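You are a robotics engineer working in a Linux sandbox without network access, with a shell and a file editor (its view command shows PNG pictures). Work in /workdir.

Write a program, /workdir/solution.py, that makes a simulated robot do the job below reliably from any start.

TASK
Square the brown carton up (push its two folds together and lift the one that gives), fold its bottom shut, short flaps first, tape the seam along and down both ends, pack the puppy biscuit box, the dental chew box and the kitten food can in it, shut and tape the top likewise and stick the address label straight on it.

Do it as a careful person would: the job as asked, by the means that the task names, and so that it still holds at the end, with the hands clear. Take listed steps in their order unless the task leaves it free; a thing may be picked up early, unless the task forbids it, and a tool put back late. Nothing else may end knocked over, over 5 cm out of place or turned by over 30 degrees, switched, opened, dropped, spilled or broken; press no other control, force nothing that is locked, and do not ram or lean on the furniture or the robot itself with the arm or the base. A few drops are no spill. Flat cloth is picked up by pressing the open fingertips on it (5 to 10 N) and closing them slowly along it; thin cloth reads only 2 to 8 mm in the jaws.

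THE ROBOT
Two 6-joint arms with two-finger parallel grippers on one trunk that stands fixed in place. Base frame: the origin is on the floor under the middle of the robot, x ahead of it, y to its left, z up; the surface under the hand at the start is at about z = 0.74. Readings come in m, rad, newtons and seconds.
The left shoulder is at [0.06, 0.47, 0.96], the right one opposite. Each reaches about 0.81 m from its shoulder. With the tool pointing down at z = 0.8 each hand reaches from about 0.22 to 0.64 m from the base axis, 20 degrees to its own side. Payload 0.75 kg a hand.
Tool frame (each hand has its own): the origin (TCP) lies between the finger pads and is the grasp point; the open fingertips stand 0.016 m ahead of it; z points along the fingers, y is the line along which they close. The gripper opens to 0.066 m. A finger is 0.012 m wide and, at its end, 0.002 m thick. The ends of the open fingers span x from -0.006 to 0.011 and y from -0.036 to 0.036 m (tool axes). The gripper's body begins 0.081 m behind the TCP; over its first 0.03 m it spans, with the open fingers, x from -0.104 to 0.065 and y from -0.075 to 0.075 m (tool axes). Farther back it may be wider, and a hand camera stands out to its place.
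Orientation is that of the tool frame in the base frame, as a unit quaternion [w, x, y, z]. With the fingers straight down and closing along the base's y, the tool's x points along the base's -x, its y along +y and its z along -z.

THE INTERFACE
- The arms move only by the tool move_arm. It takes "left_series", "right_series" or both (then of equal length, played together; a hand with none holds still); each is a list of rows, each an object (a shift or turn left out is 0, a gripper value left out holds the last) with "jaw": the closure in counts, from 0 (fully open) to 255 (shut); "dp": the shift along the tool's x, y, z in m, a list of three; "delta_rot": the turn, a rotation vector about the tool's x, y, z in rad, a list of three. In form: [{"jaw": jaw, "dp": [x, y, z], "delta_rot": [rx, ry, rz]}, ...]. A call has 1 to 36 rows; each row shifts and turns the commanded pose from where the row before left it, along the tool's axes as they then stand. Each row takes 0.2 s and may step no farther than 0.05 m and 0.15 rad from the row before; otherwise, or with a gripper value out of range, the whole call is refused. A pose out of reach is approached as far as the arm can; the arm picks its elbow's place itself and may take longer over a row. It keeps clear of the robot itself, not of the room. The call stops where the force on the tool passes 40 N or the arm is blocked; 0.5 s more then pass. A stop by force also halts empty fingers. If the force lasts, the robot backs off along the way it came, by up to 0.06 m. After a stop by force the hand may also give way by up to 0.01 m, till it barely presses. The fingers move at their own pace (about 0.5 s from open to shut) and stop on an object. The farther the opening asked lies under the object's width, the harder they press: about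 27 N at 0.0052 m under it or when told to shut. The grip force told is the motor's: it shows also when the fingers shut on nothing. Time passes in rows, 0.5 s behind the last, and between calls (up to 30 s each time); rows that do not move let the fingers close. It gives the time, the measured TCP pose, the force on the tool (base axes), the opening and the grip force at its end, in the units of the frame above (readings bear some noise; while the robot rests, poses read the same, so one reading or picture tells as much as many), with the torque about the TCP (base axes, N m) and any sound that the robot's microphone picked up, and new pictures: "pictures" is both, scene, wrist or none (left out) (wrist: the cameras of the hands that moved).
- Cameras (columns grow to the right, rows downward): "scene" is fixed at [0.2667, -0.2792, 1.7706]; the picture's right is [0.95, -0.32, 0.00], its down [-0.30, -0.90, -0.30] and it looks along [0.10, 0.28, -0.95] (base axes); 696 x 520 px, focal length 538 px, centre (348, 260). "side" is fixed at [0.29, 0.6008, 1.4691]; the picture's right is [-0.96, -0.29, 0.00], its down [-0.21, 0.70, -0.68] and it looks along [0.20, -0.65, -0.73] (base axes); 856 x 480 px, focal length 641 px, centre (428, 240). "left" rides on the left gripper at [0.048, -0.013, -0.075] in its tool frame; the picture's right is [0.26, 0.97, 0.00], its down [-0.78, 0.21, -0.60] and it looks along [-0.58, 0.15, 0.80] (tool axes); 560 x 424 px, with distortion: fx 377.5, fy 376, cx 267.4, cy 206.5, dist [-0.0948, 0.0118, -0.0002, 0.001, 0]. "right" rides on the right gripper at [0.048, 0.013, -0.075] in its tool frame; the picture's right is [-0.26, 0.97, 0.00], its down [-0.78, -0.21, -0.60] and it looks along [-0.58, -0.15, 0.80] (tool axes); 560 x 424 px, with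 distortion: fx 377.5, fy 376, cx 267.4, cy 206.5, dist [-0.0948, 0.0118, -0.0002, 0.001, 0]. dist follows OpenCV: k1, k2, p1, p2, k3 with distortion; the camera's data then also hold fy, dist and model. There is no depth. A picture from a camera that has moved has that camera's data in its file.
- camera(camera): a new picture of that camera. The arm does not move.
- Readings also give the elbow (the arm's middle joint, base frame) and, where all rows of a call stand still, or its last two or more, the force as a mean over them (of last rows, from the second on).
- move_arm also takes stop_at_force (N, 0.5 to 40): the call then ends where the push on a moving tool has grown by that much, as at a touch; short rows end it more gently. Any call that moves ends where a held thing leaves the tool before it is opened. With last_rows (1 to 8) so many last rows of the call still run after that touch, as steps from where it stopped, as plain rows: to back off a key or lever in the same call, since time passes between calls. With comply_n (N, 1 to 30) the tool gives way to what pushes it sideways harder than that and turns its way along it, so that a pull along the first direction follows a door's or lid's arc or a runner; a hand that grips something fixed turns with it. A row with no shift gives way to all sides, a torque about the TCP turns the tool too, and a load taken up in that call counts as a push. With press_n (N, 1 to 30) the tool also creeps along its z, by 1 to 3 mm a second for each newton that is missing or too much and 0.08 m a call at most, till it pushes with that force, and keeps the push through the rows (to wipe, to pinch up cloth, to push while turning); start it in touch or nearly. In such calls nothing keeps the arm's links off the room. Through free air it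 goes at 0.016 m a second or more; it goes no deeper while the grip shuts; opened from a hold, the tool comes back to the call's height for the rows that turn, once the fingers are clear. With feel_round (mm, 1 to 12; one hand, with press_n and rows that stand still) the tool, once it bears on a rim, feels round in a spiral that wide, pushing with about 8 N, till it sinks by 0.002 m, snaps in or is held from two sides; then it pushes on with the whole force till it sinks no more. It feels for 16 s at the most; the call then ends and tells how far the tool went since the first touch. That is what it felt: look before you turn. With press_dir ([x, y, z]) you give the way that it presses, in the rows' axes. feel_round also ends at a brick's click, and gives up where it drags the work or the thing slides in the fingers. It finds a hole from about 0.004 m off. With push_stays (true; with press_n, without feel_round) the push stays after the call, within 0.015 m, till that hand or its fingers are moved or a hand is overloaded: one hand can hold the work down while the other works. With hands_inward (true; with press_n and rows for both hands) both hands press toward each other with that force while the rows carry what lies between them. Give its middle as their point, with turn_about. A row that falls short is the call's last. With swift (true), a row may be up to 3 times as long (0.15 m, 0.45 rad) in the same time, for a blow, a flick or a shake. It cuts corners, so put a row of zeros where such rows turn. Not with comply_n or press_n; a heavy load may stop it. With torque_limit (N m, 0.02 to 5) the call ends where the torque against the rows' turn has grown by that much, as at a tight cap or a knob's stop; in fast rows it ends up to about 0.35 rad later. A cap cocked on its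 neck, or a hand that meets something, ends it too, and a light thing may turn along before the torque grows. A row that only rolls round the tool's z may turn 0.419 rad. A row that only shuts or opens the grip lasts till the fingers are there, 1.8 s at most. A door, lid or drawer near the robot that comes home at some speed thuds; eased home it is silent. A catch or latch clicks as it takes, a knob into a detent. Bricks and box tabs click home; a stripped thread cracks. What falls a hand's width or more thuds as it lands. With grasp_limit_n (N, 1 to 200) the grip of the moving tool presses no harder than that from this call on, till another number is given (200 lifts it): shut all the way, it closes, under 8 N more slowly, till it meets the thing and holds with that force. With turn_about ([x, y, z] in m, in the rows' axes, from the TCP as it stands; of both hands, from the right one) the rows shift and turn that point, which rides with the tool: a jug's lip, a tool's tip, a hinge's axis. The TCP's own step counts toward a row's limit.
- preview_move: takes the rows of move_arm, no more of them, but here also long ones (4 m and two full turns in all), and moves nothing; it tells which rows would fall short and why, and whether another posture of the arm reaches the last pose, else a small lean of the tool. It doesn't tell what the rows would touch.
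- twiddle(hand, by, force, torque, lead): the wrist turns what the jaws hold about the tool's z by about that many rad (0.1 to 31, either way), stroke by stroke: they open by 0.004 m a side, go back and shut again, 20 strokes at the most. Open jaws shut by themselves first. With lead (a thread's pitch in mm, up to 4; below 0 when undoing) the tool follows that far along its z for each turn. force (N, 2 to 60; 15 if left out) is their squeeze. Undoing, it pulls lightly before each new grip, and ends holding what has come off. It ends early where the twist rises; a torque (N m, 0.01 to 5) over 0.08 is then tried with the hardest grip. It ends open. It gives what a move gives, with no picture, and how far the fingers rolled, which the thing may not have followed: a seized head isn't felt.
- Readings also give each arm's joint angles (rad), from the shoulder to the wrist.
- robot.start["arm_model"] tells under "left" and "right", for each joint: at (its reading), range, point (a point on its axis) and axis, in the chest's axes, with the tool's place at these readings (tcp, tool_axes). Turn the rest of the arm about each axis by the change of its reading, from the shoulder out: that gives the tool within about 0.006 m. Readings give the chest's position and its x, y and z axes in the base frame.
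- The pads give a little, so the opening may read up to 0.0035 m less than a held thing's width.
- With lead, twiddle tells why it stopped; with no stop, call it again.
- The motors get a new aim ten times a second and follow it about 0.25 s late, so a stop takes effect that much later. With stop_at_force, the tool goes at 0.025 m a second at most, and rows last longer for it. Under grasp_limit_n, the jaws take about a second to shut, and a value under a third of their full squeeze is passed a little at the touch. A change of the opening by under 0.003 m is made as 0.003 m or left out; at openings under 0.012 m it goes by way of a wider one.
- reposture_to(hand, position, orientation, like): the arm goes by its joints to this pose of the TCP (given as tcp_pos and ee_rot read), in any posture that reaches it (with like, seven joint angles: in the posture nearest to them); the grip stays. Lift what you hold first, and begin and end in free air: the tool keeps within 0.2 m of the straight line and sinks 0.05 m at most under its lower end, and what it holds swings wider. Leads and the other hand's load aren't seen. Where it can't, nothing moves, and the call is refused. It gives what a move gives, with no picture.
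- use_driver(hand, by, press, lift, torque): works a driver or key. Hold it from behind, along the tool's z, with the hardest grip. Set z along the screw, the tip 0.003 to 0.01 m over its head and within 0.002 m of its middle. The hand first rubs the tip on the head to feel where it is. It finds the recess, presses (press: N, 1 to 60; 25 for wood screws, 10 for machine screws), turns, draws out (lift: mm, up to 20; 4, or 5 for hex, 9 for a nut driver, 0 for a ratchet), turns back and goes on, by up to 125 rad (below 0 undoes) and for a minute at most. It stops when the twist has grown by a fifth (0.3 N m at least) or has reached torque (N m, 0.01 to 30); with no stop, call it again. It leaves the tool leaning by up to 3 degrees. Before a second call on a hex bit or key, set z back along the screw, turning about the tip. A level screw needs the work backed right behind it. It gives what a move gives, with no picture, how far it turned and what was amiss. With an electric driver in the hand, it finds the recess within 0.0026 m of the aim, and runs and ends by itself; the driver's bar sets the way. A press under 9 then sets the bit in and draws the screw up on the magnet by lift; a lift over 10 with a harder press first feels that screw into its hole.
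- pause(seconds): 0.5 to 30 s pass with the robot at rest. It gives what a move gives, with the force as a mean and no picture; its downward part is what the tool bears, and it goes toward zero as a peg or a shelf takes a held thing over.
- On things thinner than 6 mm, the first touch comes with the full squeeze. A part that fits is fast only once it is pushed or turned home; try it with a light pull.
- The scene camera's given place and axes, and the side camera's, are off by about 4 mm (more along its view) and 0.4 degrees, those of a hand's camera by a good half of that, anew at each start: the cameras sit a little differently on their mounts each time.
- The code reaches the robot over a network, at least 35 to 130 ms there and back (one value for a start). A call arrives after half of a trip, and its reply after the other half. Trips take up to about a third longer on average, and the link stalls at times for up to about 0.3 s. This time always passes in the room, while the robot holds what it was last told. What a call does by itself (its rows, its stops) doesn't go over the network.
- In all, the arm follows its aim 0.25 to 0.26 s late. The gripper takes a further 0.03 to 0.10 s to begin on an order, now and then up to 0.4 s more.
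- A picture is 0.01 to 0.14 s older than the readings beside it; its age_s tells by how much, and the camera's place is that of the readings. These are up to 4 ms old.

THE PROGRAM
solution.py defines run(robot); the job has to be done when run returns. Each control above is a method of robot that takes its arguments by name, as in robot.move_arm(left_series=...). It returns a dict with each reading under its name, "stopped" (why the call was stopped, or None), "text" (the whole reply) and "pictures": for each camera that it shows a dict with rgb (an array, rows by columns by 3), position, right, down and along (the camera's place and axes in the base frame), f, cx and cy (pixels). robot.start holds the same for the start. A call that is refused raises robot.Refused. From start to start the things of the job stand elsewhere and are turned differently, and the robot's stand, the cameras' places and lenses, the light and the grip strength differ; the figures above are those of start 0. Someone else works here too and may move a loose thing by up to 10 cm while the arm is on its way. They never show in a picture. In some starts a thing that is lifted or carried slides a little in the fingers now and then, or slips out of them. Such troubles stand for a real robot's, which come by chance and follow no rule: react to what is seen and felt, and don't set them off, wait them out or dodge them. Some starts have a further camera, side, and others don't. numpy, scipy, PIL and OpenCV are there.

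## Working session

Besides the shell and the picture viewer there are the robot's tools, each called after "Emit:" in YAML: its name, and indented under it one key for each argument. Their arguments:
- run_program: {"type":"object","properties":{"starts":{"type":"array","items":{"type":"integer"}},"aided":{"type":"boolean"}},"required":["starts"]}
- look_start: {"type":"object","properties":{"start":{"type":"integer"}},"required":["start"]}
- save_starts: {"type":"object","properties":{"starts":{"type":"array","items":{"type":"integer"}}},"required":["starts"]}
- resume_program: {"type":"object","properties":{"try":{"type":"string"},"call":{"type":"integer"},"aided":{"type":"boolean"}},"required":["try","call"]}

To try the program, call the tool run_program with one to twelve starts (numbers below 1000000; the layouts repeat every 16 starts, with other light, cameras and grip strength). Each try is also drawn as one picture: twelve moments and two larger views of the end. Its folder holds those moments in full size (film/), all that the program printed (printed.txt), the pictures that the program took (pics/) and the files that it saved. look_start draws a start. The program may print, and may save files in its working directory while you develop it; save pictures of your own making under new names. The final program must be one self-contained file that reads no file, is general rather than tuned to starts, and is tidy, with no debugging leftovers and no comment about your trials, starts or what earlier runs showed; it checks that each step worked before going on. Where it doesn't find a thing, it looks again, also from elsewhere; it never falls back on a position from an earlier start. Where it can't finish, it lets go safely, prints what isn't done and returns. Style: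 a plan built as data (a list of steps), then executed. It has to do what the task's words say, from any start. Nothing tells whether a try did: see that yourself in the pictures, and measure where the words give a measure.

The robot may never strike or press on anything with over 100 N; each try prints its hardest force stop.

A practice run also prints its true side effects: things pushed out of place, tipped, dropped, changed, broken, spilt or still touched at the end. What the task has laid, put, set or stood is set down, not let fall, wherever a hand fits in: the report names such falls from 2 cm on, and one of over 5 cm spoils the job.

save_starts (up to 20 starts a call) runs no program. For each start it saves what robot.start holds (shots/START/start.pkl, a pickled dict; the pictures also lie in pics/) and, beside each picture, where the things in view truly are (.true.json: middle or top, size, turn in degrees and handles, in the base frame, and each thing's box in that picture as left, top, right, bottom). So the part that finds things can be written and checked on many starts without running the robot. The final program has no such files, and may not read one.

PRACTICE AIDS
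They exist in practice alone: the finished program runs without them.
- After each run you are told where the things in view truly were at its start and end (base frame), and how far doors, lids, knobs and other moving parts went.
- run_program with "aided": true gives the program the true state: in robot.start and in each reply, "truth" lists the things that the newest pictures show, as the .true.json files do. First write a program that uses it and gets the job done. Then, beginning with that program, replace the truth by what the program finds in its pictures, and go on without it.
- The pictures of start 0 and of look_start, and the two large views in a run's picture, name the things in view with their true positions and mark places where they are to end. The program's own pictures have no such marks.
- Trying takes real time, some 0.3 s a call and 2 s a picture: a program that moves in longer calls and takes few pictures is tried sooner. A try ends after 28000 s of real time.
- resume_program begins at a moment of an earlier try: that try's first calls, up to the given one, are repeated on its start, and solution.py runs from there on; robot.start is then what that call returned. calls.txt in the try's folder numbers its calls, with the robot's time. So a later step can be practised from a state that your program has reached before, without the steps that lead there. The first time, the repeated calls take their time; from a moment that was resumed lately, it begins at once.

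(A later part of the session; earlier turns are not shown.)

```bash
cd /workdir; cat src/e_job.py
```

```text
# ---------------------------------------------------------------- looking, weighing up and moving

UNWORKABLE, LIKING = 1000, 0.03
UNSURVEYED = [block((0.175, 1.2), (-1, 1), (0.7, 0.88)), block((0.64, 1.2), (-1, 1), (0.7, 1.2))]
SURVEY = [  # for the left and the right camera: where it is, where it looks and its roll
    (((0.33, 0.20, 1.12), (0.42, 0.15, 0.76), 0), ((0.35, -0.45, 1.12), (0.47, -0.48, 0.76), 0)),
    (((0.45, 0.30, 1.10), (0.40, 0.05, 0.76), 90), ((0.48, -0.40, 1.10), (0.42, -0.15, 0.76), -90)),
    (((0.28, 0.35, 1.05), (0.58, 0.10, 0.80), 0), ((0.28, -0.13, 1.08), (0.55, 0.05, 0.78), 0)),
    (((0.25, 0.05, 1.10), (0.48, -0.15, 0.76), -45), ((0.30, -0.38, 1.10), (0.70, -0.15, 0.85), 60)),
    (((0.30, 0.08, 1.15), (0.70, 0.00, 0.85), 45), ((0.25, -0.28, 1.15), (0.45, -0.22, 0.76), -45)),
    (((0.48, 0.14, 1.12), (0.35, 0.08, 0.76), -90), ((0.42, -0.22, 1.12), (0.47, -0.48, 0.76), 90)),
    (((0.42, 0.22, 1.20), (0.48, -0.15, 0.76), 0), ((0.48, -0.22, 1.12), (0.35, -0.22, 0.76), 150)),
    (((0.22, 0.25, 1.15), (0.45, -0.05, 0.78), 0), ((0.24, -0.48, 1.15), (0.48, -0.12, 0.78), 0))]


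def options(**values):
    """Lists the values, best first, that may be chosen for the arguments of a function that writes a script.

    A script is a list of legs (see lay_out), which may also have these entries:
    travel: get there by any free way; load: what the hands carry from now on; sweep: points of a thing that is moved;
    feel: hands that correct their offset after the leg; bear: the same, along the push alone;
    may_stop: go on after a stop; check: called after the leg;
    otherwise: the legs that back out where the check fails; shun: parts of a handled thing that are not to be touched.
    """
    def mark(write):
        write.options = values
        return write
    return mark


def motion(leg):
    return {key: leg[key] for key in ("left", "right", "push", "jaws", "speed", "turn", "dwell") if key in leg}


def burden(margins):
    """What margins cost: nothing from 1 up, and under 0 they cannot be worked with."""
    return sum(UNWORKABLE * (1 - 0.3 * m) if m < 0 else (1 - m) ** 4 for m in margins if m < 1)


class Job:
    """The robot with all that it knows of the table."""

    def __init__(self, link):
        self.robot = Robot(link)
        self.eyes = Eyes(self.robot)
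        self.carton, self.gun, self.label = Carton(), gun(), label()
        self.goods = [Good("puppy biscuit box", (0.105, 0.052, 0.038), "orange+white", (0.0, -0.05)),
                      Good("dental chew box", (0.08, 0.045, 0.032), "green+white", (0.036, 0.05)),
                      Good("kitten food can", (0.056, 0.056, 0.038), "purple+white", (-0.043, 0.05))]
        self.things = [self.carton, self.gun, self.label] + self.goods
        self.edge, self.furniture, self.ground, self.views = None, STAND, UNSURVEYED, []
        self.bites = itertools.cycle((0.0085, 0.007, 0.01))

    def parts(self, *but):
        """The parts of the things on the table."""
        but += tuple(arm.load.thing for arm in self.robot.arm.values())
        return [part for thing in self.things if thing not in but for guess in [thing] + thing.doubts
                for part in guess.parts]

    def travel(self, goals, jaws=None):
        self.robot.travel(self.furniture + self.ground + self.parts(), goals, jaws)

    def viewpoint(self, hand, eyes, target, roll=None):
        """A tool pose that shows a target from the first of some places that it can, at a roll or with little ado."""
        arm, solid = self.robot.arm[hand], Solid(self.furniture + self.ground + self.parts())
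        for eye in eyes:
            poses = self.eyes.poses(hand, np.asarray(eye), np.asarray(target))
            found = [(np.abs(q - arm.q).max() if roll is None else abs(wrap(15 * k - roll, 360)), k, q)
                     for k, (q, slack) in enumerate(solve(hand, T) for T in poses) if slack > 0.15]
            for _, k, q in sorted(found):
                if solid.distances(np.vstack(arm_skin(hand, q, OPEN))).min() > 0.02:
                    return poses[k]
        raise Failure(f"the {hand} hand finds no place to look from")

    def watch(self, target, hands=HANDS, far=0.36, swing=0, steep=52):
        """Turn the hands' cameras on a point, each from its own side or swung round from there."""
        goals = {}
        for hand in hands:
            x, y, _ = SHOULDER[hand] - target
            goals[hand] = self.viewpoint(hand, [
                target + far * more * rz(math.atan2(y, x) - SIDE[hand] * rad(round_)) @ slant(X, Z, steep + up)
                for more in (1, 1.3, 1.7) for round_ in (swing, swing / 2, 20, 0) for up in (0, 12, -12)], target)
        self.travel(goals, {hand: OPEN for hand in hands if not self.robot.arm[hand].load.thing})

    def find(self, thing, cameras, **search):
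        """Take pictures and find a thing in them. Returns whether it was found."""
        self.views = [self.eyes.shoot(camera) for camera in cameras]
        return locate(thing, self.views, self.parts(thing), **search)

    def look(self, thing, hands=HANDS, **how):
        """Find a thing anew; where it does not show, look again from elsewhere."""
        target = skin(thing.parts, 0.05).mean(0)
        for elsewhere in ({}, dict(swing=45, far=0.45), dict(swing=-30, steep=70, far=0.45)):
            self.watch(target, hands, **{**how, **elsewhere})
            if self.find(thing, [*hands, *self.eyes.fixed], reach=(0.2, 0.2) if elsewhere else (0.12, 0.12)):
                return
        raise Failure(f"the {thing.name} is not to be seen")

    def searches(self):
        """For each thing in turn: the state round which it is looked for, how far off and how far turned."""
        yield self.carton, (0.43, -0.1, rad(90), rad(178), 0, 0, 0, 0), (0.17, 0.22), 0.6
        yield self.gun, (0.38, -0.45, 0), (0.17, 0.22), 0.8
        yield self.label, (0.55, 0.12, 0), (0.14, 0.22), 0.6
        for good in self.goods:
            yield good, (0.42, self.label.state[1] - 0.01, 0), (0.2, 0.2), 4

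    def survey(self):
        """Take pictures from all round, calibrate the arms by them and find the table and the things."""
        for hand in HANDS:
            self.robot.anchor(hand)
        views = []
        for pair in SURVEY:
            self.travel({hand: self.viewpoint(hand, [eye], target, roll)
                         for hand, (eye, target, roll) in zip(HANDS, pair)})
            views += [self.eyes.shoot(hand) for hand in HANDS]
        views += [self.eyes.shoot(camera) for camera in self.eyes.fixed]
        self.eyes.calibrate(views)
        self.edge = table_edge(views)
        for thing, near, reach, turn in self.searches():
            if not locate(thing, views, self.parts(thing), vec(*near), reach, turn):
                thing.state = vec(*near)
                self.look(thing)
        self.furnish()

    def furnish(self):
        """Keep off the cards at the back of the table and what stands about to the left."""
        self.furniture = STAND + [block((self.edge + 0.44, 1.2), (-1, 1), (0.7, 1.05))]
        self.ground = [block((self.edge, 1.2), (-1, 1), (0.6, TABLE)),
                       block((self.edge, 1.2), (self.label.state[1] + 0.09, 1), (0.6, TABLE + 0.085))]

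    def strain(self, script, touched, room, enough):
        """How near a script takes the arms to their limits, to things and to each other. Stops counting at enough."""
        solid, arms = Solid(self.furniture + self.parts(*touched)), self.robot.arm
        stations = {hand: [(arm.goal, arm.push, arm.opening)] for hand, arm in arms.items()}
        joints, loads, cost = {h: a.q for h, a in arms.items()}, {h: a.load for h, a in arms.items()}, 0
        for leg in script:
            loads.update(leg.get("load", {}))
            if "sweep" in leg:
                resting = np.append(leg["sweep"][leg["sweep"][:, 2] < TABLE + 0.01, 0], 1)
                cost += 3 * burden([(solid.distances(leg["sweep"]).min() + 0.003) / room,
                                    (np.percentile(resting, 15) - self.edge + 0.01) / 0.03])
            hands = [hand for hand in HANDS if hand in leg]
            stations = {hand: way[-1:] for hand, way in stations.items()}
            coarse = 99 if "travel" in leg else 1
            lay_out(stations, **{**motion(leg), "push": None, "dwell": 0, "speed": 0.05 * coarse, "turn": 0.3 * coarse})
            for k in range(1, len(stations["left"]) if hands else 0):
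                margins = []
                for hand in hands:
                    T, _, opening = stations[hand][k]
                    last, (joints[hand], slack) = joints[hand], solve(hand, T)
                    tips, body = arm_skin(hand, joints[hand], opening)
                    margins += [slack / 0.25, (1.6 * coarse - np.abs(joints[hand] - last).max()) / 0.8,
                                (solid.distances(np.vstack([tips, apply(T, loads[hand].skin)])).min() + 0.008) / room,
                                (min(solid.distances(body).min(), body[:, 2].min() - TABLE) + 0.003) / room]
                    if "shun" in leg:
                        margins.append((Solid(leg["shun"]).distances(np.vstack([tips, body])).min() + 0.003) / room)
                right = arm_parts("right", joints["right"], stations["right"][k][2])
                right += placed(stations["right"][k][0], loads["right"].parts)
                left = np.vstack(arm_skin("left", joints["left"], stations["left"][k][2]))
                cost += burden(margins + [(Solid(right).distances(left).min() + 0.005) / 0.025])
                if cost >= enough:
                    return cost
            for hand, push in leg.get("push", {}).items():
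                led = joints[hand] + give(hand, joints[hand], loads[hand], push)
                cost += burden([(Solid(STAND).distances(arm_skin(hand, led, OPEN)[1]).min() - 0.012) / 0.025,
                                solve(hand, forward(hand, led)[0])[1] / 0.1])
        return cost

    def weigh(self, write, choices, touched, room=0.025):
        """Choose among values for a script's arguments: one at a time and, if that is not enough, several at random.

        Returns the cost and the values.
        """
        counts, costs, random = [len(some) for some in choices.values()], {}, np.random.default_rng(0)

        def values(picks):
            return {name: choices[name][k] for name, k in zip(choices, picks)}

        def better(best, picks):
            liking, bar = LIKING * sum(picks), costs.get(best, math.inf)
            if picks not in costs and liking < bar:
                costs[picks] = liking + self.strain(write(**values(picks)), touched, room, bar - liking)
            return picks if costs.get(picks, math.inf) < bar - 1e-9 else best

        best, start, leaps = better(None, (0,) * len(counts)), None, 0
        while start != best:
            start = best
            for n, count in enumerate(counts):
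                for k in range(count):
                    best = better(best, best[:n] + (k,) + best[n + 1:])
            while start == best and leaps < min(60 * costs[best] - 30, 300):
                leaps += 1
                changed = random.random(len(counts)) < 3 / (len(counts) + 2)
                best = better(best, tuple(np.where(changed, random.integers(counts), best).tolist()))
        return costs[best], values(best)

    def choose(self, write, *things, touched=None, room=0.025, choices=None, **given):
        """The easiest way to do something with things: a function that writes its script for where they then are."""
        fixed = functools.partial(write, *things, **given)
        cost, values = self.weigh(fixed, {**write.options, **(choices or {})}, touched or things, room)
        if cost >= UNWORKABLE:
            raise Failure(f"the arms have no room for {write.__name__.replace('_', ' ')}")
        return functools.partial(fixed, **values)

    def approach(self, thing, hands, plan):
        """Hover over a thing, with the first leg of a planned script, until a close look shows it where it is expected.

        Returns the function that writes the script.
        """
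        for _ in range(4):
            write, expected = plan(), thing.frame
            self.perform(write()[:1])
            if not self.find(thing, hands):
                self.look(thing, hands)
            elif gap(expected, thing.frame)[0] < 0.02 and gap(expected, thing.frame)[1] < 0.15:
                return write
        raise Failure(f"the {thing.name} is never where it was seen")

    def perform(self, script):
        robot, pending = self.robot, []

        def flush():
            if pending:
                robot.move(*pending)
                pending.clear()

        for leg in script:
            if leg.keys() & {"load", "travel", "may_stop"}:
                flush()
            for hand, load in leg.get("load", {}).items():
                robot.arm[hand].load = load
            if "travel" in leg:
                self.travel({hand: leg[hand] for hand in HANDS if hand in leg}, leg.get("jaws"))
            elif motion(leg) and not ("may_stop" in leg and robot.move(motion(leg), may_stop=True)):
                pending.append(motion(leg))
            if leg.keys() & {"feel", "bear", "check"}:
                flush()
            for hand in leg.get("bear", ()):
                robot.arm[hand].feel(steering=0)
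            for hand in leg.get("feel", ()):
                robot.arm[hand].feel()
            try:
                leg.get("check", bool)(robot)
            except Failure:
                self.perform(leg.get("otherwise", []))
                raise
        flush()

    def back_off(self):
        """Stop pushing, let go of what is pinched, and draw the hands back and up till they are clear."""
        robot, ways = self.robot, {}
        for hand, arm in robot.arm.items():
            arm.stay()
            if arm.load.thing and arm.load.mass and arm.width < 0.004:
                arm.load = Load()
            if not arm.load.thing and arm.opening < arm.width - 0.002:
                arm.opening = min(OPEN, arm.width + 0.014)
            ways[hand], solid = [arm.goal], Solid(self.ground + self.parts())
            level = abs(arm.goal[2, 2]) < 0.8 and not arm.load.thing
            for k, shift in enumerate([-0.01 * arm.goal[:3, 2]] * (3 * level) + [0.01 * Z] * 22):
                T = shifted(ways[hand][-1], shift)
                q, slack = solve(hand, T)
                if slack > 0.1 and (k < 5 or solid.distances(arm.skin(q)).min() < 0.04):
                    ways[hand].append(T)
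        robot.move(dict(dwell=3), may_stop=True)
        robot.move(ways, may_stop=True)

    def do(self, write, *things, **how):
        self.perform(self.choose(write, *things, **how)())
```

```bash
cd /workdir; cat src/b_arm.py
```

```text
# ---------------------------------------------------------------- the arms

HANDS = ("left", "right")
SIDE = {"left": 1, "right": -1}
OTHER = {"left": "right", "right": "left"}
SHOULDER = {hand: vec(0.06, 0.47 * side, 0.96) for hand, side in SIDE.items()}
MIRROR = {"left": vec(-1, 1, 1, -1, 1, -1), "right": np.ones(6)}
UPPER, UPPER_BEND, FORE, HAND, TIP = 0.3059, 0.1974, 0.3, 0.1998, 0.016
LIMITS = np.array([[-3.05, 3.05], [-1.81, 1.22], [0.26, 3.1], [-3.05, 3.05], [0.08, 2.19], [-3.05, 3.05]])
OPEN, SHUT, FULL_GRIP = 0.066, 0.0, 200
STIFFNESS = vec(80, 225, 165, 65, 85, 28)
FRICTION = vec(4.2, 4.0, 4.0, 2.0, 1.8, 4.8) / 1000
FRICTION_PER_LOAD = vec(0, 0.48, 0.4, 0, 0, 0)
SAG = np.array([[0, 11, 0, 0, 0, 0], [0, 24, 19, 0, 0, 0], [0, 19, 9, 35, 24, 0]]) / 1000
STAND = [block((-0.4, 0.175), (-0.62, 0.62), (0.7, 0.835))] + [drum(0.06, 0.47 * side, 0.075, (0.8, 1.0))
                                                                for side in SIDE.values()]
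GRIPPER = {hand: [block((-0.035, 0.022), (-0.075, 0.075), (-0.098, -0.073)),
                  block((0.02, 0.063), (-0.013 * side - 0.014, -0.013 * side + 0.014), (-0.09, -0.068)),
                  block((-0.105, -0.04), (-0.027, 0.027), (-0.14, -0.097)),
                  block((-0.035, 0.032), (-0.032, 0.032), (-0.215, -0.098))] for hand, side in SIDE.items()}
GRIPPER_SKIN = {hand: skin(parts, 0.017) for hand, parts in GRIPPER.items()}
LINK = [block((-0.035, 0.035), (-0.035, 0.035), (0, FORE))]
LINK_SKIN = skin(LINK, 0.04)
FINGER_SKIN = np.array([(x * min(0.003 + 0.32 * back, 0.023), y * min(0.002 + 0.37 * back, 0.025), TIP - back)
                        for back in np.arange(0, 0.09, 0.008) for x in (-1, 1) for y in (0, 1)])


def tip(point, R):
    """The tool pose with axes R whose fingertips are at the point."""
    return pose(np.asarray(point, float) - TIP * R[:, 2], R)


def fingers(opening):
    one = FINGER_SKIN + opening / 2 * Y
    return np.vstack([one, one * vec(1, -1, 1)])


def forward(hand, q):
    """Tool pose, elbow and wrist for six joint angles (counted as on the right arm)."""
    elbow = SHOULDER[hand] + UPPER * (rz(q[0]) @ ry(q[1] + UPPER_BEND))[:, 2]
    R = rz(q[0]) @ ry(q[1] + q[2])
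    wrist = elbow + FORE * R[:, 2]
    R = R @ rz(q[3]) @ ry(q[4]) @ rz(q[5])
    return pose(wrist + HAND * R[:, 2], R), elbow, wrist


def solve(hand, T):
    """The joint angles for a tool pose, with the elbow up and the wrist bent forward, and how far they keep from
    their nearest limit: below 0 where the pose is out of reach."""
    w = T[:3, 3] - HAND * T[:3, 2] - SHOULDER[hand]
    far = math.hypot(*w)
    d = min(max(far, 0.05), UPPER + FORE - 0.0001)
    q0 = math.atan2(w[1], w[0])
    lean = math.atan2(math.hypot(w[0], w[1]), w[2]) - math.acos((UPPER ** 2 + d * d - FORE ** 2) / (2 * UPPER * d))
    q1 = lean - UPPER_BEND
    q2 = math.acos((d * d - UPPER ** 2 - FORE ** 2) / (2 * UPPER * FORE)) + UPPER_BEND
    M = (rz(q0) @ ry(q1 + q2)).T @ T[:3, :3]
    q = vec(q0, q1, q2, math.atan2(M[1, 2], M[0, 2]), math.acos(min(1, max(-1, M[2, 2]))),
            math.atan2(M[2, 1], -M[2, 0]))
    return q, min((q - LIMITS[:, 0]).min(), (LIMITS[:, 1] - q).min()) - 10 * abs(far - d)


def posture(hand, T):
    q, slack = solve(hand, T)
    if slack <= 0:
        raise Failure(f"the {hand} arm cannot reach {T[:3, 3].round(3)}")
    return q


def links(hand, q):
    """The frames of the tool, the forearm and the upper arm."""
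    T, elbow, wrist = forward(hand, q)
    level = rz(q[0])
    return T, pose(elbow, level @ ry(q[1] + q[2])), pose(SHOULDER[hand], level @ ry(q[1] + UPPER_BEND))


def arm_parts(hand, q, opening):
    T, fore, upper = links(hand, q)
    jaws = [block((-wide, wide), (-opening / 2 - wide, opening / 2 + wide), z)
            for wide, z in ((0.012, (-0.012, TIP)), (0.024, (-0.073, -0.012)))]
    return placed(T, GRIPPER[hand] + jaws) + placed(fore, LINK) + placed(upper, LINK)


def arm_skin(hand, q, opening):
    """Points on the fingers, and on the rest of the hand and the forearm."""
    T, fore, _ = links(hand, q)
    return apply(T, fingers(opening)), np.vstack([apply(T, GRIPPER_SKIN[hand]), apply(fore, LINK_SKIN)])


def levers(hand, q):
    """The tool pose, the points where weights act and a function that gives the joint torques of a force."""
    T, elbow, wrist = forward(hand, q)
    level, fore = rz(q[0])[:, 1], rz(q[0]) @ ry(q[1] + q[2])
    axes = np.array([Z, level, level, fore[:, 2], (fore @ rz(q[3]))[:, 1], T[:3, 2]])
    pivots = np.array([SHOULDER[hand], SHOULDER[hand], elbow, wrist, wrist, wrist])
    return T, (elbow, wrist, T[:3, 3]), lambda point, force: (np.cross(axes, point - pivots)) @ force


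def give(hand, q, load, push):
    """How far the joints must be commanded past where they are for the hand to push with a force."""
    T, _, torque = levers(hand, q)
    return torque(apply(T, load.touch), push) / STIFFNESS


class Load:
    """What a hand carries: a thing in whose frame the tool has the pose grip, and the point with which it touches."""

    def __init__(self, thing=None, grip=np.eye(4), share=1.0, touch=None):
        self.thing, self.grip = thing, grip
        self.parts = placed(inv(grip), thing.own) if thing else []
        self.skin = skin(self.parts, 0.02) if thing else np.zeros((0, 3))
        self.mass, self.centre = (share * thing.mass, apply(inv(grip), thing.centre)) if thing else (0.0, 0 * Z)
        self.touch = TIP * Z if touch is None else apply(inv(grip), touch)


class Arm:
    """One soft arm. It leads each wanted pose by the sag and the friction of its joints, and by the wanted push."""

    def __init__(self, hand, reading):
        self.hand, self.opening, self.load, self.anchored = hand, OPEN, Load(), False
        self.zero, self.flex, self.play, self.way = np.zeros((4, 6))
        self.read(reading)
        self.sent = self.read_pose
        self.stay()

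    def read(self, reading):
        h = self.hand
        w, x, y, z = reading[h + "_ee_rot"]
        self.read_pose = pose(reading[h + "_tcp_pos"], Rotation.from_quat([x, y, z, w]).as_matrix())
        self.joints = np.array(reading[h + "_joint angles"])[[0, 1, 3, 4, 5, 6]] * MIRROR[h]
        self.width = reading[h + "_width"]

    def weight_lag(self, q):
        T, points, torque = levers(self.hand, q)
        lag = sum(sag * torque(point, Z) for sag, point in zip(SAG, points))
        return lag + torque(apply(T, self.load.centre), 9.81 * self.load.mass * Z) / STIFFNESS

    def error(self, lag):
        """How far the joints truly stand from their readings."""
        return self.zero - self.flex * lag - self.play * np.tanh(lag / 0.0005)

    @property
    def true_joints(self):
        return self.joints + self.error(self.weight_lag(self.joints))

    @property
    def pose(self):
        return forward(self.hand, self.true_joints)[0]

    @property
    def miss(self):
        """How far the point that touches stands from its goal."""
        return apply(self.pose, self.load.touch) - apply(self.goal, self.load.touch)

    def stay(self):
        """Want the pose that the arm has now."""
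        self.q, self.goal, self.push, self.offset = self.true_joints, self.pose, np.zeros(3), np.zeros(3)

    def feel(self, steering=0.7):
        """From now on allow for where the surface truly is along the push, and steer against the miss across it."""
        way = self.push / max(np.linalg.norm(self.push), 1e-9)
        steered = self.offset - steering * self.miss
        self.offset = np.clip(steered + way * (way @ (self.miss - steered)), -0.015, 0.015)

    def skin(self, q):
        return np.vstack([*arm_skin(self.hand, q, self.opening), apply(forward(self.hand, q)[0], self.load.skin)])

    def parts(self, q):
        return arm_parts(self.hand, q, self.opening) + placed(forward(self.hand, q)[0], self.load.parts)

    def lead(self, q, way, push):
        """The pose to command so that the joints come to q and the hand pushes as wanted."""
        lag = self.weight_lag(q)
        friction = way * (FRICTION + FRICTION_PER_LOAD * np.abs(lag))
        return forward(self.hand, q - self.error(lag) + lag + friction + give(self.hand, q, self.load, push))[0]

    def follow(self, stations):
        """The commanded poses and openings along a list of (pose, push, opening), and the state that they end in."""
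        commands, q, way = [], self.q, self.way
        for T, push, opening in stations:
            last, wanted = q, shifted(T, self.offset)
            if max(gap(forward(self.hand, q)[0], wanted)) > 1e-6:
                q = posture(self.hand, wanted)
            if np.abs(q - last).max() > 1.5:
                raise Failure(f"the {self.hand} wrist would have to swing round")
            way = np.clip(way + (q - last) / 0.002, -1, 1)
            commands.append((self.lead(q, way, push), opening))
        return commands, (T, q, way, push)


def route(arm, goal, obstacles, margin=0.03):
    """Joint angles at the corners of a way to the goal posture that keeps clear of the obstacles."""
    solid, random = Solid(obstacles), np.random.default_rng(0)
    ends = np.minimum(solid.distances(arm.skin(arm.q)), solid.distances(arm.skin(goal)))
    needed = np.minimum(margin, ends - 0.002 - 0.15 * np.abs(ends))

    def free(q):
        ahead = UPPER * math.sin(q[1] + UPPER_BEND) + FORE * math.sin(q[1] + q[2])
        return ahead > 0.03 and q[1] + q[2] > 1.1 and (solid.distances(arm.skin(q)) >= needed).all()

    def clear(a, b):
        steps = np.linspace(0, 1, int(np.abs(b - a).max() / 0.05) + 2)[1:-1]
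        return all(free(a + s * (b - a)) for s in random.permutation(steps))

    if clear(arm.q, goal):
        return [arm.q, goal]
    trees = [[arm.q]], [[goal]]
    for attempt in range(1500):
        wish = arm.q + random.random(6) * (goal - arm.q) + random.normal(size=6) * (0.2 + attempt / 1000)
        wish = np.clip(wish, LIMITS[:, 0] + 0.1, LIMITS[:, 1] - 0.1)
        grown, other = trees[attempt % 2], trees[1 - attempt % 2]
        near = min(grown, key=lambda way: np.abs(way[-1] - wish).sum())
        new = near[-1] + (wish - near[-1]) * min(1, 0.7 / np.abs(wish - near[-1]).max())
        if not (free(new) and clear(near[-1], new)):
            continue
        grown.append(near + [new])
        near = min(other, key=lambda way: np.abs(way[-1] - new).sum())
        if clear(new, near[-1]):
            corners = (grown[-1] + near[::-1])[::-1 if attempt % 2 else 1]
            way = corners[:1]
            while len(corners) > 1:
                reach = next(k for k in range(len(corners) - 1, 0, -1) if k == 1 or clear(corners[0], corners[k]))
                corners = corners[reach:]
                way.append(corners[0])
            return way
    raise Failure(f"the {arm.hand} arm finds no free way")


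def paced(hand, corners, pace):
    """Joint angles, one set for each row, along the corners of a way."""
    rows = []
    for a, b in zip(corners, corners[1:]):
        fine = np.linspace(a, b, int(np.abs(b - a).max() / 0.02) + 2)
        poses = [forward(hand, q)[0] for q in fine]
        gaps = np.array([gap(A, B) for A, B in zip(poses, poses[1:])]) / vec(0.042, 0.13)
        length = np.append(0, np.cumsum(np.maximum(gaps.max(1), np.abs(fine[1] - fine[0]).max() / 0.2))) / pace
        marks = np.linspace(0, length[-1], math.ceil(length[-1] + 1e-9) + 1)[1:]
        rows += [a + s * (b - a) for s in np.interp(marks, length, np.linspace(0, 1, len(fine)))] + [b]
    return rows[:-1]


def path_from(start, poses):
    """The poses of a way; they are given as one pose, as a list of poses or as a shift."""
    if not isinstance(poses, np.ndarray):
        return [start, *poses]
    return [start, poses if poses.ndim == 2 else shifted(start, poses)]


def lay_out(stations, left=(), right=(), push=None, jaws=None, speed=0.025, turn=0.1, dwell=0):
    """Add a leg to the hands' stations, one for each row.

    The hands go together through their poses, at a speed and a turn per row, and then rest for some rows.
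    push gives a hand the force (N) that it is to exert from now on, jaws its opening (m).
    """
    paths = {hand: path_from(stations[hand][-1][0], poses) for hand, poses in zip(HANDS, (left, right))}
    count = max(2, *map(len, paths.values())) + dwell
    paths = {hand: path + path[-1:] * (count - len(path)) for hand, path in paths.items()}
    pushes = {hand: (way[-1][1], np.asarray((push or {}).get(hand, way[-1][1]), float))
              for hand, way in stations.items()}
    openings = {hand: (jaws or {}).get(hand, way[-1][2]) for hand, way in stations.items()}
    for k in range(count - 1):
        rows = max(max(d / speed, a / turn) for d, a in [gap(path[k], path[k + 1]) for path in paths.values()])
        if k == 0:
            rows = max(rows, *(np.linalg.norm(b - a) / 3 for a, b in pushes.values()))
        rows = max(1, math.ceil(rows - 1e-4))
        for s, (hand, (a, b)) in itertools.product(np.arange(1, rows + 1) / rows, pushes.items()):
            stations[hand].append((between(paths[hand][k], paths[hand][k + 1], s), b if k else a + s * (b - a),
                                   openings[hand]))


class Robot:
    """Both arms. Each call has rows for both, since an idle hand would let its push go."""

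    def __init__(self, link):
        self.link, self.heard, self.grip_limit = link, "", FULL_GRIP
        self.arm = {hand: Arm(hand, link.start) for hand in HANDS}
        self.left, self.right = self.arm["left"], self.arm["right"]

    def call(self, control, **arguments):
        try:
            reading = getattr(self.link, control)(**arguments)
        except self.link.Refused as refusal:
            raise Failure(f"the robot refused a move ({refusal})") from refusal
        for arm in self.arm.values():
            arm.read(reading)
        self.heard += reading["text"]
        return reading

    def move(self, *legs, may_stop=False):
        """Carry out legs (see lay_out) in one sweep. Returns whether they ran to their end."""
        stations = {hand: [(arm.goal, arm.push, arm.opening)] for hand, arm in self.arm.items()}
        for leg in legs:
            lay_out(stations, **leg)
        commands, ends = zip(*(self.arm[hand].follow(stations[hand][1:]) for hand in HANDS))
        stopped = self.play(commands)
        for (hand, arm), end in zip(self.arm.items(), ends):
            if not stopped:
                arm.goal, arm.q, arm.way, arm.push = end
                continue
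            arm.sent, arm.anchored = arm.read_pose, False
            if any(hand in leg or hand in leg.get("push", ()) for leg in legs):
                arm.stay()
        if stopped and not may_stop:
            raise Failure(f"a move was stopped ({stopped})")
        return not stopped

    def play(self, commands):
        """Send both hands' commanded poses and openings as rows. Returns why they were stopped, or None."""
        rows = [[(arm.sent, arm.opening) for arm in self.arm.values()]]
        for row in zip(*commands):
            pairs = [(A, B, opening) for (A, _), (B, opening) in zip(rows[-1], row)]
            pieces = math.ceil(max(max(d / 0.049, a / 0.148, 1) for d, a in [gap(A, B) for A, B, _ in pairs]))
            rows += [[(between(A, B, (k + 1) / pieces), opening) for A, B, opening in pairs] for k in range(pieces)]
        for first in range(0, len(rows) - 1, 36):
            series = {}
            for arm, own in zip(self.arm.values(), zip(*rows[first:first + 37])):
                steps = [(inv(A) @ B, opening) for (A, _), (B, opening) in zip(own, own[1:])]
                series[arm.hand + "_series"] = [
                    {"jaw": round(255 * (1 - opening / OPEN)), "dp": D[:3, 3].round(7).tolist(),
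                     "delta_rot": rotvec(D[:3, :3]).round(7).tolist()} for D, opening in steps]
                arm.sent, arm.opening = own[-1]
            reading = self.call("move_arm", grasp_limit_n=self.grip_limit, **series)
            if reading["stopped"] or "approached as far" in reading["text"]:
                return reading["stopped"] or "out of reach"
        return None

    def anchor(self, hand):
        """In free air: go to the goal by the joints, after which the commanded pose is known exactly."""
        arm = self.arm[hand]
        arm.push, arm.anchored = np.zeros(3), True
        arm.sent = arm.lead(arm.q, arm.way, arm.push)
        x, y, z, w = Rotation.from_matrix(arm.sent[:3, :3]).as_quat().tolist()
        self.call("reposture_to", hand=hand, position=arm.sent[:3, 3].tolist(), orientation=[w, x, y, z],
                  like=np.insert(arm.q * MIRROR[hand], 2, 0.0).tolist())

    def travel(self, obstacles, goals, jaws=None):
        """Take hands through free air to their goals, round the obstacles and each other."""
        ends, rows = {hand: posture(hand, T) for hand, T in goals.items()}, {}
        order = sorted(ends, key=lambda hand: -self.apart({hand: ends[hand]}))
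        for hand in order:
            arm, other = self.arm[hand], self.arm[OTHER[hand]]
            arm.offset, arm.opening = np.zeros(3), (jaws or {}).get(hand, arm.opening)
            beside = other.parts(ends[other.hand] if other.hand in rows else other.q)
            rows[hand] = paced(hand, route(arm, ends[hand], obstacles + beside), 0.5 if arm.load.parts else 1)
        together = all(self.apart({hand: way[min(k, len(way) - 1)] for hand, way in rows.items()}) > 0.04
                       for k in range(max(map(len, rows.values()))))
        for hands in [order] if together else [[hand] for hand in order]:
            self.move(dict({hand: [forward(hand, q)[0] for q in rows[hand]] for hand in hands}, speed=1, turn=1))
        for hand in order:
            arm = self.arm[hand]
            if (not arm.anchored or np.linalg.norm(arm.miss) > 0.015) and not self.arm[OTHER[hand]].push.any():
                self.anchor(hand)

    def apart(self, joints):
        """The room between the arms, with some of them at other joint angles."""
        left, right = (joints.get(hand, self.arm[hand].q) for hand in HANDS)
        return Solid(self.right.parts(right)).distances(self.left.skin(left)).min()
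```

```bash
cd /workdir; cat src/d_things.py
```

```text
# ---------------------------------------------------------------- the things and how they are found

LONG, WIDE, HIGH, FLAP, BOARD = 0.24, 0.17, 0.101, 0.086, 0.004
SHORT_HINGE, LONG_HINGE = 0.047, 0.051
TAPE_WIDTH, TAPE_TAIL = 0.048, 0.055
ROLLER, ROLLER_RADIUS = vec(0.238, -0.031, 0.029), 0.0125
LABEL_LENGTH, LABEL_WIDTH, FEEDER_HEIGHT = 0.114, 0.076, 0.075
CHANCE = 0.2
CORNERS = np.array(list(itertools.product((-1, 1), repeat=3)) * 2)
OCTAGONS = np.array([(math.cos(a), math.sin(a), z) for a in np.arange(8) * math.pi / 4 for z in (-1, 1)])


class Thing:
    """A rigid thing that stands at the state x, y, yaw. It looks the same after each period of yaw."""

    def __init__(self, name, parts, period, sure=0.45, mass=0.1, centre=(0, 0, 0.02)):
        self.name, self.own, self.period, self.sure, self.mass, self.centre = name, parts, period, sure, mass, centre
        self.state, self.lift, self.spread = None, 0.0, vec(0.008, 0.008, 0.1 if period else 0)
        self.doubts = []

    def shape(self, state):
        return placed(shifted(spot(*state[:3]), self.lift * Z), self.own)

    def variants(self, state):
        """Other states worth a try, too far off to be reached by small changes."""
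        return []

    @property
    def parts(self):
        return [] if self.state is None else self.shape(self.state)

    @property
    def frame(self):
        return spot(*self.state[:3])

    def move_to(self, T):
        self.state[:3] = T[0, 3], T[1, 3], math.atan2(T[1, 0], T[0, 0])

    def doubt(self):
        """Before its state is changed: till it is seen again, it may also have stayed as it is."""
        doubts, self.doubts = self.doubts, []
        self.doubts = [copy.deepcopy(self)] + doubts


class Good(Thing):
    """A box or a can that is to be packed at the slot (x, y) of the carton."""

    def __init__(self, name, size, colour, slot):
        (x, y, z), self.size, self.slot = vec(*size) / 2, vec(*size), slot
        if x == y:
            super().__init__(name, [drum(0, 0, x, (0, 1.3 * z), colour), drum(0, 0, x, (1.3 * z, 2 * z))], 0, 0.6)
        else:
            super().__init__(name, [block((-x, x), (-y, y), (0, 2 * z), colour)], math.pi)


class Carton(Thing):
    """The state is x, y, yaw, the angle between its walls and the angles of the upper flaps.

    Walls and flaps are counted round from the +x end, so the even ones are the short ones.
    """

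    def __init__(self):
        super().__init__("brown carton", None, 2 * math.pi)
        self.stance, self.loose = "lying", ()
        self.spread = vec(0.008, 0.008, 0.06, 0, 0, 0, 0, 0)

    @property
    def middle(self):
        """The height of the middle of the walls while it stands."""
        return LONG_HINGE + (FLAP if self.stance == "on flaps" else BOARD / 2)

    @property
    def top(self):
        """The height of its shut top."""
        return self.middle + LONG_HINGE + BOARD / 2

    def body(self, state):
        if self.stance != "lying":
            return shifted(spot(*state[:3]), self.middle * Z)
        return spot(*state[:3]) @ pose(R=rx(math.pi / 2)) @ pose(WIDE / 2 * rz(state[3])[:, 0] + BOARD * Y)

    def shape(self, state):
        a, b = LONG / 2 * X, WIDE / 2 * rz(state[3])[:, 0]
        lower, parts = math.pi / 2 if self.stance == "on bottom" else 0, []
        for k, (centre, along) in enumerate(((a, b), (b, -a), (-a, -b), (-b, a))):
            half = np.linalg.norm(along)
            wall = pose(centre, rz(math.atan2(along[1], along[0]))) @ pose(-BOARD / 2 * Y)
            parts.append(Part(wall, vec(half, BOARD / 2, HIGH / 2), "card", False))
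            for up, angle in ((1, state[4 + k]), (-1, lower)):
                hinge = wall @ pose(up * (LONG_HINGE if k % 2 else SHORT_HINGE) * Z, rx(-up * angle))
                parts.append(Part(hinge @ pose(up * FLAP / 2 * Z), vec(half - 0.003, BOARD / 2, FLAP / 2), "card", False))
        return placed(self.body(state), parts)

    def flap(self, k, angle=None):
        """The part that is an upper flap, as it stands or at an angle in degrees."""
        return self.shape(self.state if angle is None else np.where(np.arange(8) == 4 + k, rad(angle), self.state))[3 * k + 1]

    def expect(self, flaps=None, skew=None, loose=()):
        """Tell the angles (degrees) that it should have now, and for some of them the others that they may have."""
        if flaps is not None:
            self.state[4:] = rad(flaps)
        if skew is not None:
            self.state[3] = rad(skew)
        self.loose, self.spread[3:] = loose, 0
        for k, _ in loose:
            self.spread[k] = 0.06 if k == 3 else 0.12

    def at(self, x, y, yaw):
        """The same carton at another place."""
        other = copy.deepcopy(self)
        other.state[:3] = x, y, yaw
        return other

    def variants(self, state):
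        return [[np.where(np.arange(8) == k, rad(angle), state) for angle in angles] for k, angles in self.loose
                if angles]


def gun():
    return Thing("tape gun", placed(pose(0.029 * Z), [
        block((-0.055, 0.072), (-0.011, 0.011), (-0.014, 0.014), "red"),
        drum(0.132, 0.030, 0.054, (-0.024, 0.024), "orange"), drum(0.132, 0.030, 0.037, (-0.024, 0.026), "red"),
        drum(ROLLER[0], ROLLER[1], ROLLER_RADIUS, (-0.025, 0.025), "dark")]),
        2 * math.pi, mass=0.45, centre=(0.12, 0.02, 0.029))


def label():
    x, y = LABEL_LENGTH / 2, LABEL_WIDTH / 2
    return Thing("address label", [block((-x, x), (-y, y), (FEEDER_HEIGHT, FEEDER_HEIGHT + 0.0005), "white"),
                                   block((-0.033, 0.085), (-0.06, 0.06), (0, FEEDER_HEIGHT), "dark")], 2 * math.pi, 0.3)


def outline(solid, eye):
    """Points along the parts' edges: the part's number, and the point and the edge's direction in its frame."""
    step, found = np.clip(solid.half.max() / 12, 0.004, 0.009), []
    for k, half in enumerate(solid.half):
        edges = []
        if solid.round[k]:
            angles = np.linspace(0, 2 * math.pi, math.ceil(2 * math.pi * half[0] / step), endpoint=False)
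            ring = np.column_stack([np.cos(angles), np.sin(angles), 0 * angles])
            edges += [((ring + up * Z) * half, np.cross(Z, ring)) for up in (-1, 1)]
            x, y, _ = apply(inv(solid.T[k]), eye)
            flank = math.acos(min(1, half[0] / math.hypot(x, y)))
            lines = [(2, rz(math.atan2(y, x) + side * flank)[:, 0]) for side in (-1, 1)]
        else:
            lines = [(axis, np.roll(vec(0, u, v), axis)) for axis in range(3) for u in (-1, 1) for v in (-1, 1)]
        for axis, corner in lines:
            count, way = int(2 * half[axis] / step), np.eye(3)[axis]
            marks = (2 * np.arange(count)[:, None] + 1) / max(count, 1) - 1
            edges.append(((corner + marks * way) * half, np.tile(way, (count, 1))))
        points, ways = (np.vstack(column) for column in zip(*edges))
        found.append((np.full(len(points), k), points, ways))
    return (np.concatenate(column) for column in zip(*found))


def evidence(view, solids, others, reach):
    """For each edge point of solids[0] in sight: how much the picture looks like that edge at each pixel across it,
    and by how many pixels the edge moves across in the further solids."""
    solid, eye = solids[0], view.T[:3, 3]
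    part, local, way = outline(solid, eye)
    points = np.einsum("nij,nj->ni", solid.T[part, :3, :3], local) + solid.T[part, :3, 3]
    px, far = view.project(points), np.linalg.norm(points - eye, axis=1)
    along = view.project(points + 0.001 * np.einsum("nij,nj->ni", solid.T[part, :3, :3], way)) - px
    keep = (sample(view.clear, px[None])[0] > 0) & ((points - eye) @ view.T[:3, 2] > 0.02)
    keep &= np.linalg.norm(along, axis=1) * far > 0.0003 * view.f[0]
    for blocker in [solid] + others:
        keep[keep] = blocker.entries(eye, unit(points[keep] - eye)).min(0) > far[keep] - 0.0006
    if keep.sum() < 4:
        return None
    part, local, px, along = part[keep], local[keep], px[keep], unit(along[keep])
    across = along @ np.array([[0, 1], [-1, 0]])
    moves = [((view.project(np.einsum("nij,nj->ni", s.T[part, :3, :3], local) + s.T[part, :3, 3]) - px) * across).sum(1)
             for s in solids]
    line = px[:, None] + np.arange(-reach - 3, reach + 4)[:, None] * across[:, None]
    tone = np.log(sum(sample(view.rgb, line + shift * along[:, None]).astype(np.float32) for shift in (-1.5, 0, 1.5)) + 60)
    step = np.linalg.norm(tone[:, 4:-2] - tone[:, 2:-4], axis=2) + 1e-6
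    peak = maximum_filter1d(step, 5)
    value = step ** 2 / (peak ** 2 + 0.1 ** 2)
    shown = {colour: view.shows(colour, line) for colour in set(solid.colour)}
    for side, window in ((-1, slice(0, -6)), (1, slice(6, None))):
        entries = solid.entries(eye, view.rays(px + 3 * side * across) @ view.T[:3, :3].T)
        beside = np.where(np.isfinite(entries.min(0)), solid.colour[entries.argmin(0)], "")
        for colour, shows in shown.items():
            inside, outside = beside == colour, (beside == "") & (solid.colour[part] == colour) & (colour != "any")
            value[inside] *= 0.2 + 0.8 * shows[inside, window]
            value[outside] *= 1 - 0.6 * shows[outside, window]
    clear = sample(view.clear, line) > 0
    value[~(clear[:, :-6] & clear[:, 6:])] = CHANCE
    return value, np.array(moves).T[:, 1:]


def agreement(shape, state, views, others):
    """By how much the pictures show a shape's edges better than chance, summed, and how well on average."""
    found = [evidence(view, [Solid(shape(state))], others, 2) for view in views]
    values = np.concatenate([value.max(1) for value, _ in filter(None, found)] + [np.zeros(10)])
    return (values - 1.5 * CHANCE).sum(), values.mean()


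def fit(shape, start, spread, views, others, levels=((1, 2.5), (0.4, 1.3), (0.15, 0.8))):
    """The state near the start at which the shape's edges lie best on those of the pictures."""
    state, free, random = start.copy(), np.flatnonzero(spread), np.random.default_rng(0)
    for width, blur in levels:
        solids = [Solid(shape(state + 0.02 * change)) for change in np.vstack([0 * spread, np.diag(spread)[free]])]
        reach = round(4 + 36 * width)
        found = list(filter(None, (evidence(view, solids, others, reach) for view in views)))
        if not found:
            break
        value, moves = (np.vstack(column) for column in zip(*found))
        value = gaussian_filter1d(value, blur, mode="nearest") * math.sqrt(blur) - CHANCE
        rows = np.tile(np.arange(len(value), dtype=np.float32), (120, 1))
        moves, best, gone = (moves / 0.02).astype(np.float32), np.zeros(len(free)), (state - start)[free] / spread[free]
        for size in width * np.geomspace(1.5, 0.08, 6 + 2 * len(free)):
            tries = best + size * random.normal(size=(120, len(free))) * (random.random((120, len(free))) < 0.5)
            tries[0] = best
            score = cv2.remap(value, tries.astype(np.float32) @ moves.T + reach, rows, cv2.INTER_LINEAR).sum(1)
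            best = tries[np.argmax(score - 0.5 * ((tries + gone) ** 2).sum(1))]
        state[free] += best * spread[free]
    return state


def showing(views, colour, points):
    """For each row of a table of points, the share of them that the pictures show in a colour."""
    shown, seen = np.zeros((2, len(points)))
    for view in views:
        px = view.project(points)
        clear = sample(view.clear, px) * ((points - view.T[:3, 3]) @ view.T[:3, 2] > 0.02)
        shown, seen = shown + (view.shows(colour, px) * clear).sum(1), seen + clear.sum(1)
    return shown / (seen + points.shape[1])


def coloured(parts):
    return [part for part in parts if part.colour not in ("any", "dark")]


def silhouetting(thing, views):
    """A function that tells for a state how much more the thing's silhouettes hold of its colours than of others."""
    colour = "+".join(sorted({part.colour for part in coloured(thing.shape(np.zeros(8)))}))
    tints = []
    for view in views:
        px = np.stack(np.meshgrid(*[np.arange(0, size, 4) for size in view.clear.shape[::-1]]), -1)
        tint = view.shows(colour.replace("+white", ""), px) - 0.5
        if "+white" in colour:
            tint = 2 * np.maximum(tint, 0) + 0.3 * view.shows(colour, px) - 0.3
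        tints.append(tint * sample(view.clear, px))

    def held(state):
        solid, total = Solid([part for part in thing.shape(state) if part.colour != "dark"]), 0
        corners = np.where(solid.round[:, None, None], OCTAGONS, CORNERS) * solid.half[:, None]
        corners = corners @ solid.T[:, :3, :3].transpose(0, 2, 1) + solid.T[:, None, :3, 3]
        for view, tint in zip(views, tints):
            mask, middle = np.zeros(tint.shape, np.uint8), corners.mean((0, 1)) - view.T[:3, 3]
            if middle @ view.T[:3, 2] > 0.03:
                for hull, own in zip((view.project(corners) / 4).round().astype(np.int32), solid.colour):
                    cv2.fillConvexPoly(mask, cv2.convexHull(hull), int(own != "any"))
                total += tint[mask > 0].sum() * np.linalg.norm(middle) / view.f[0]
        return total

    return held


def climb(score, state, spread, steps):
    """A better state by random steps that get smaller. Returns its score and the state."""
    random, best = np.random.default_rng(0), score(state)
    for size in np.geomspace(1, 0.2, steps):
        other = state + size * spread * random.normal(size=len(state)) * (random.random(len(state)) < 0.6)
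        best, state = max((best, state), (score(other), other), key=lambda pair: pair[0])
    return best, state


def likely_states(thing, state, views, reach, turn):
    """A few states within a reach and a turn of a state, at which the pictures show the thing's colours."""
    parts = coloured(placed(inv(spot(*state[:3])), thing.shape(state)))
    points = np.random.default_rng(0).permutation(skin(parts, 0.02))[:24]
    colour = "+".join(sorted({part.colour for part in parts})).replace("+white", "")
    places = np.array(list(itertools.product(*(np.arange(c - r, c + r, 0.012) for c, r in zip(state, reach)), [TABLE])))
    span = min(2 * turn, thing.period)
    yaws = state[2] + span * np.linspace(-0.5, 0.5, math.ceil(span / 0.4) + 1)
    scores = np.array([showing(views, colour, places[:, None] + points @ rz(yaw).T) for yaw in yaws])
    states = [state, *itertools.chain(*thing.variants(state))]
    for _ in range(12):
        k, n = np.unravel_index(scores.argmax(), scores.shape)
        states.append(np.concatenate([places[n, :2], [yaws[k]], state[3:]]))
        scores[max(k - 1, 0):k + 2, np.linalg.norm(places - places[n], axis=1) < 0.045] = -1
    score, spread = silhouetting(thing, views), thing.spread * np.where(np.arange(len(state)) == 3, 5, 2.5)
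    for steps, keep in ((30, 6), (100, 4)):
        found, states = sorted((climb(score, state, spread, steps) for state in states), key=lambda pair: -pair[0]), []
        for _, state in found:
            if len(states) < keep and all((np.abs(state - other) > 1.5 * spread).any() for other in states):
                states.append(state)
    return states


def best_views(views, parts, count=5):
    """The pictures that show the most of some parts."""
    points = skin(parts, 0.03)

    def shown(view):
        depth = (points - view.T[:3, 3]) @ view.T[:3, 2]
        return (sample(view.clear, view.project(points)[None])[0] * (depth > 0.02) / np.maximum(depth, 0.3)).sum()

    return sorted(views, key=shown, reverse=True)[:count]


def refine(thing, state, views, others):
    """The thing's best state near a state, how strongly the pictures speak for it and how well it fits."""
    views = best_views(views, thing.shape(state))
    if thing.variants(state):
        state = fit(thing.shape, state, thing.spread, views, others, ((1, 2.5), (0.3, 1.0)))
        for k in range(len(thing.variants(state))):
            state = max([state] + thing.variants(state)[k], key=lambda s: agreement(thing.shape, s, views, others))
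    state = fit(thing.shape, state, thing.spread, views, others)
    return (state, *agreement(thing.shape, state, views, others))


def search(thing, views, others, near, reach, turn):
    """As refine, for the thing's best state where it is believed to be, or else round there or round near."""
    found = [] if near is not None else [refine(thing, thing.state, views, others)]
    if not found or found[0][2] < thing.sure + 0.12:
        states = likely_states(thing, thing.state if near is None else near, views, reach, turn)
        found += [refine(thing, state, views, others) for state in states]
    return max(found, key=lambda result: result[1])


def locate(thing, views, others, near=None, reach=(0.12, 0.12), turn=0.6):
    """Find a thing in pictures and settle the doubts about it. Returns whether it was found."""
    others = [Solid(others)] if others else []
    found = [(guess, *search(guess, views, others, near, reach, turn)) for guess in [thing] + thing.doubts]
    guess, state, _, quality = max(found, key=lambda result: result[2])
    if quality >= thing.sure:
        vars(thing).update(vars(guess), state=state, doubts=[])
    return quality >= thing.sure


def table_edge(views):
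    """How far ahead the table's grey top begins, behind its wooden rim."""
    xs = np.arange(0.17, 0.34, 0.003)
    lines = np.array([[(x, y, TABLE) for y in np.linspace(-0.45, 0.3, 60)] for x in xs])
    return xs[np.argmax(showing(views, "grey", lines + 0.006 * X) * showing(views, "card", lines - 0.005 * X))]
```

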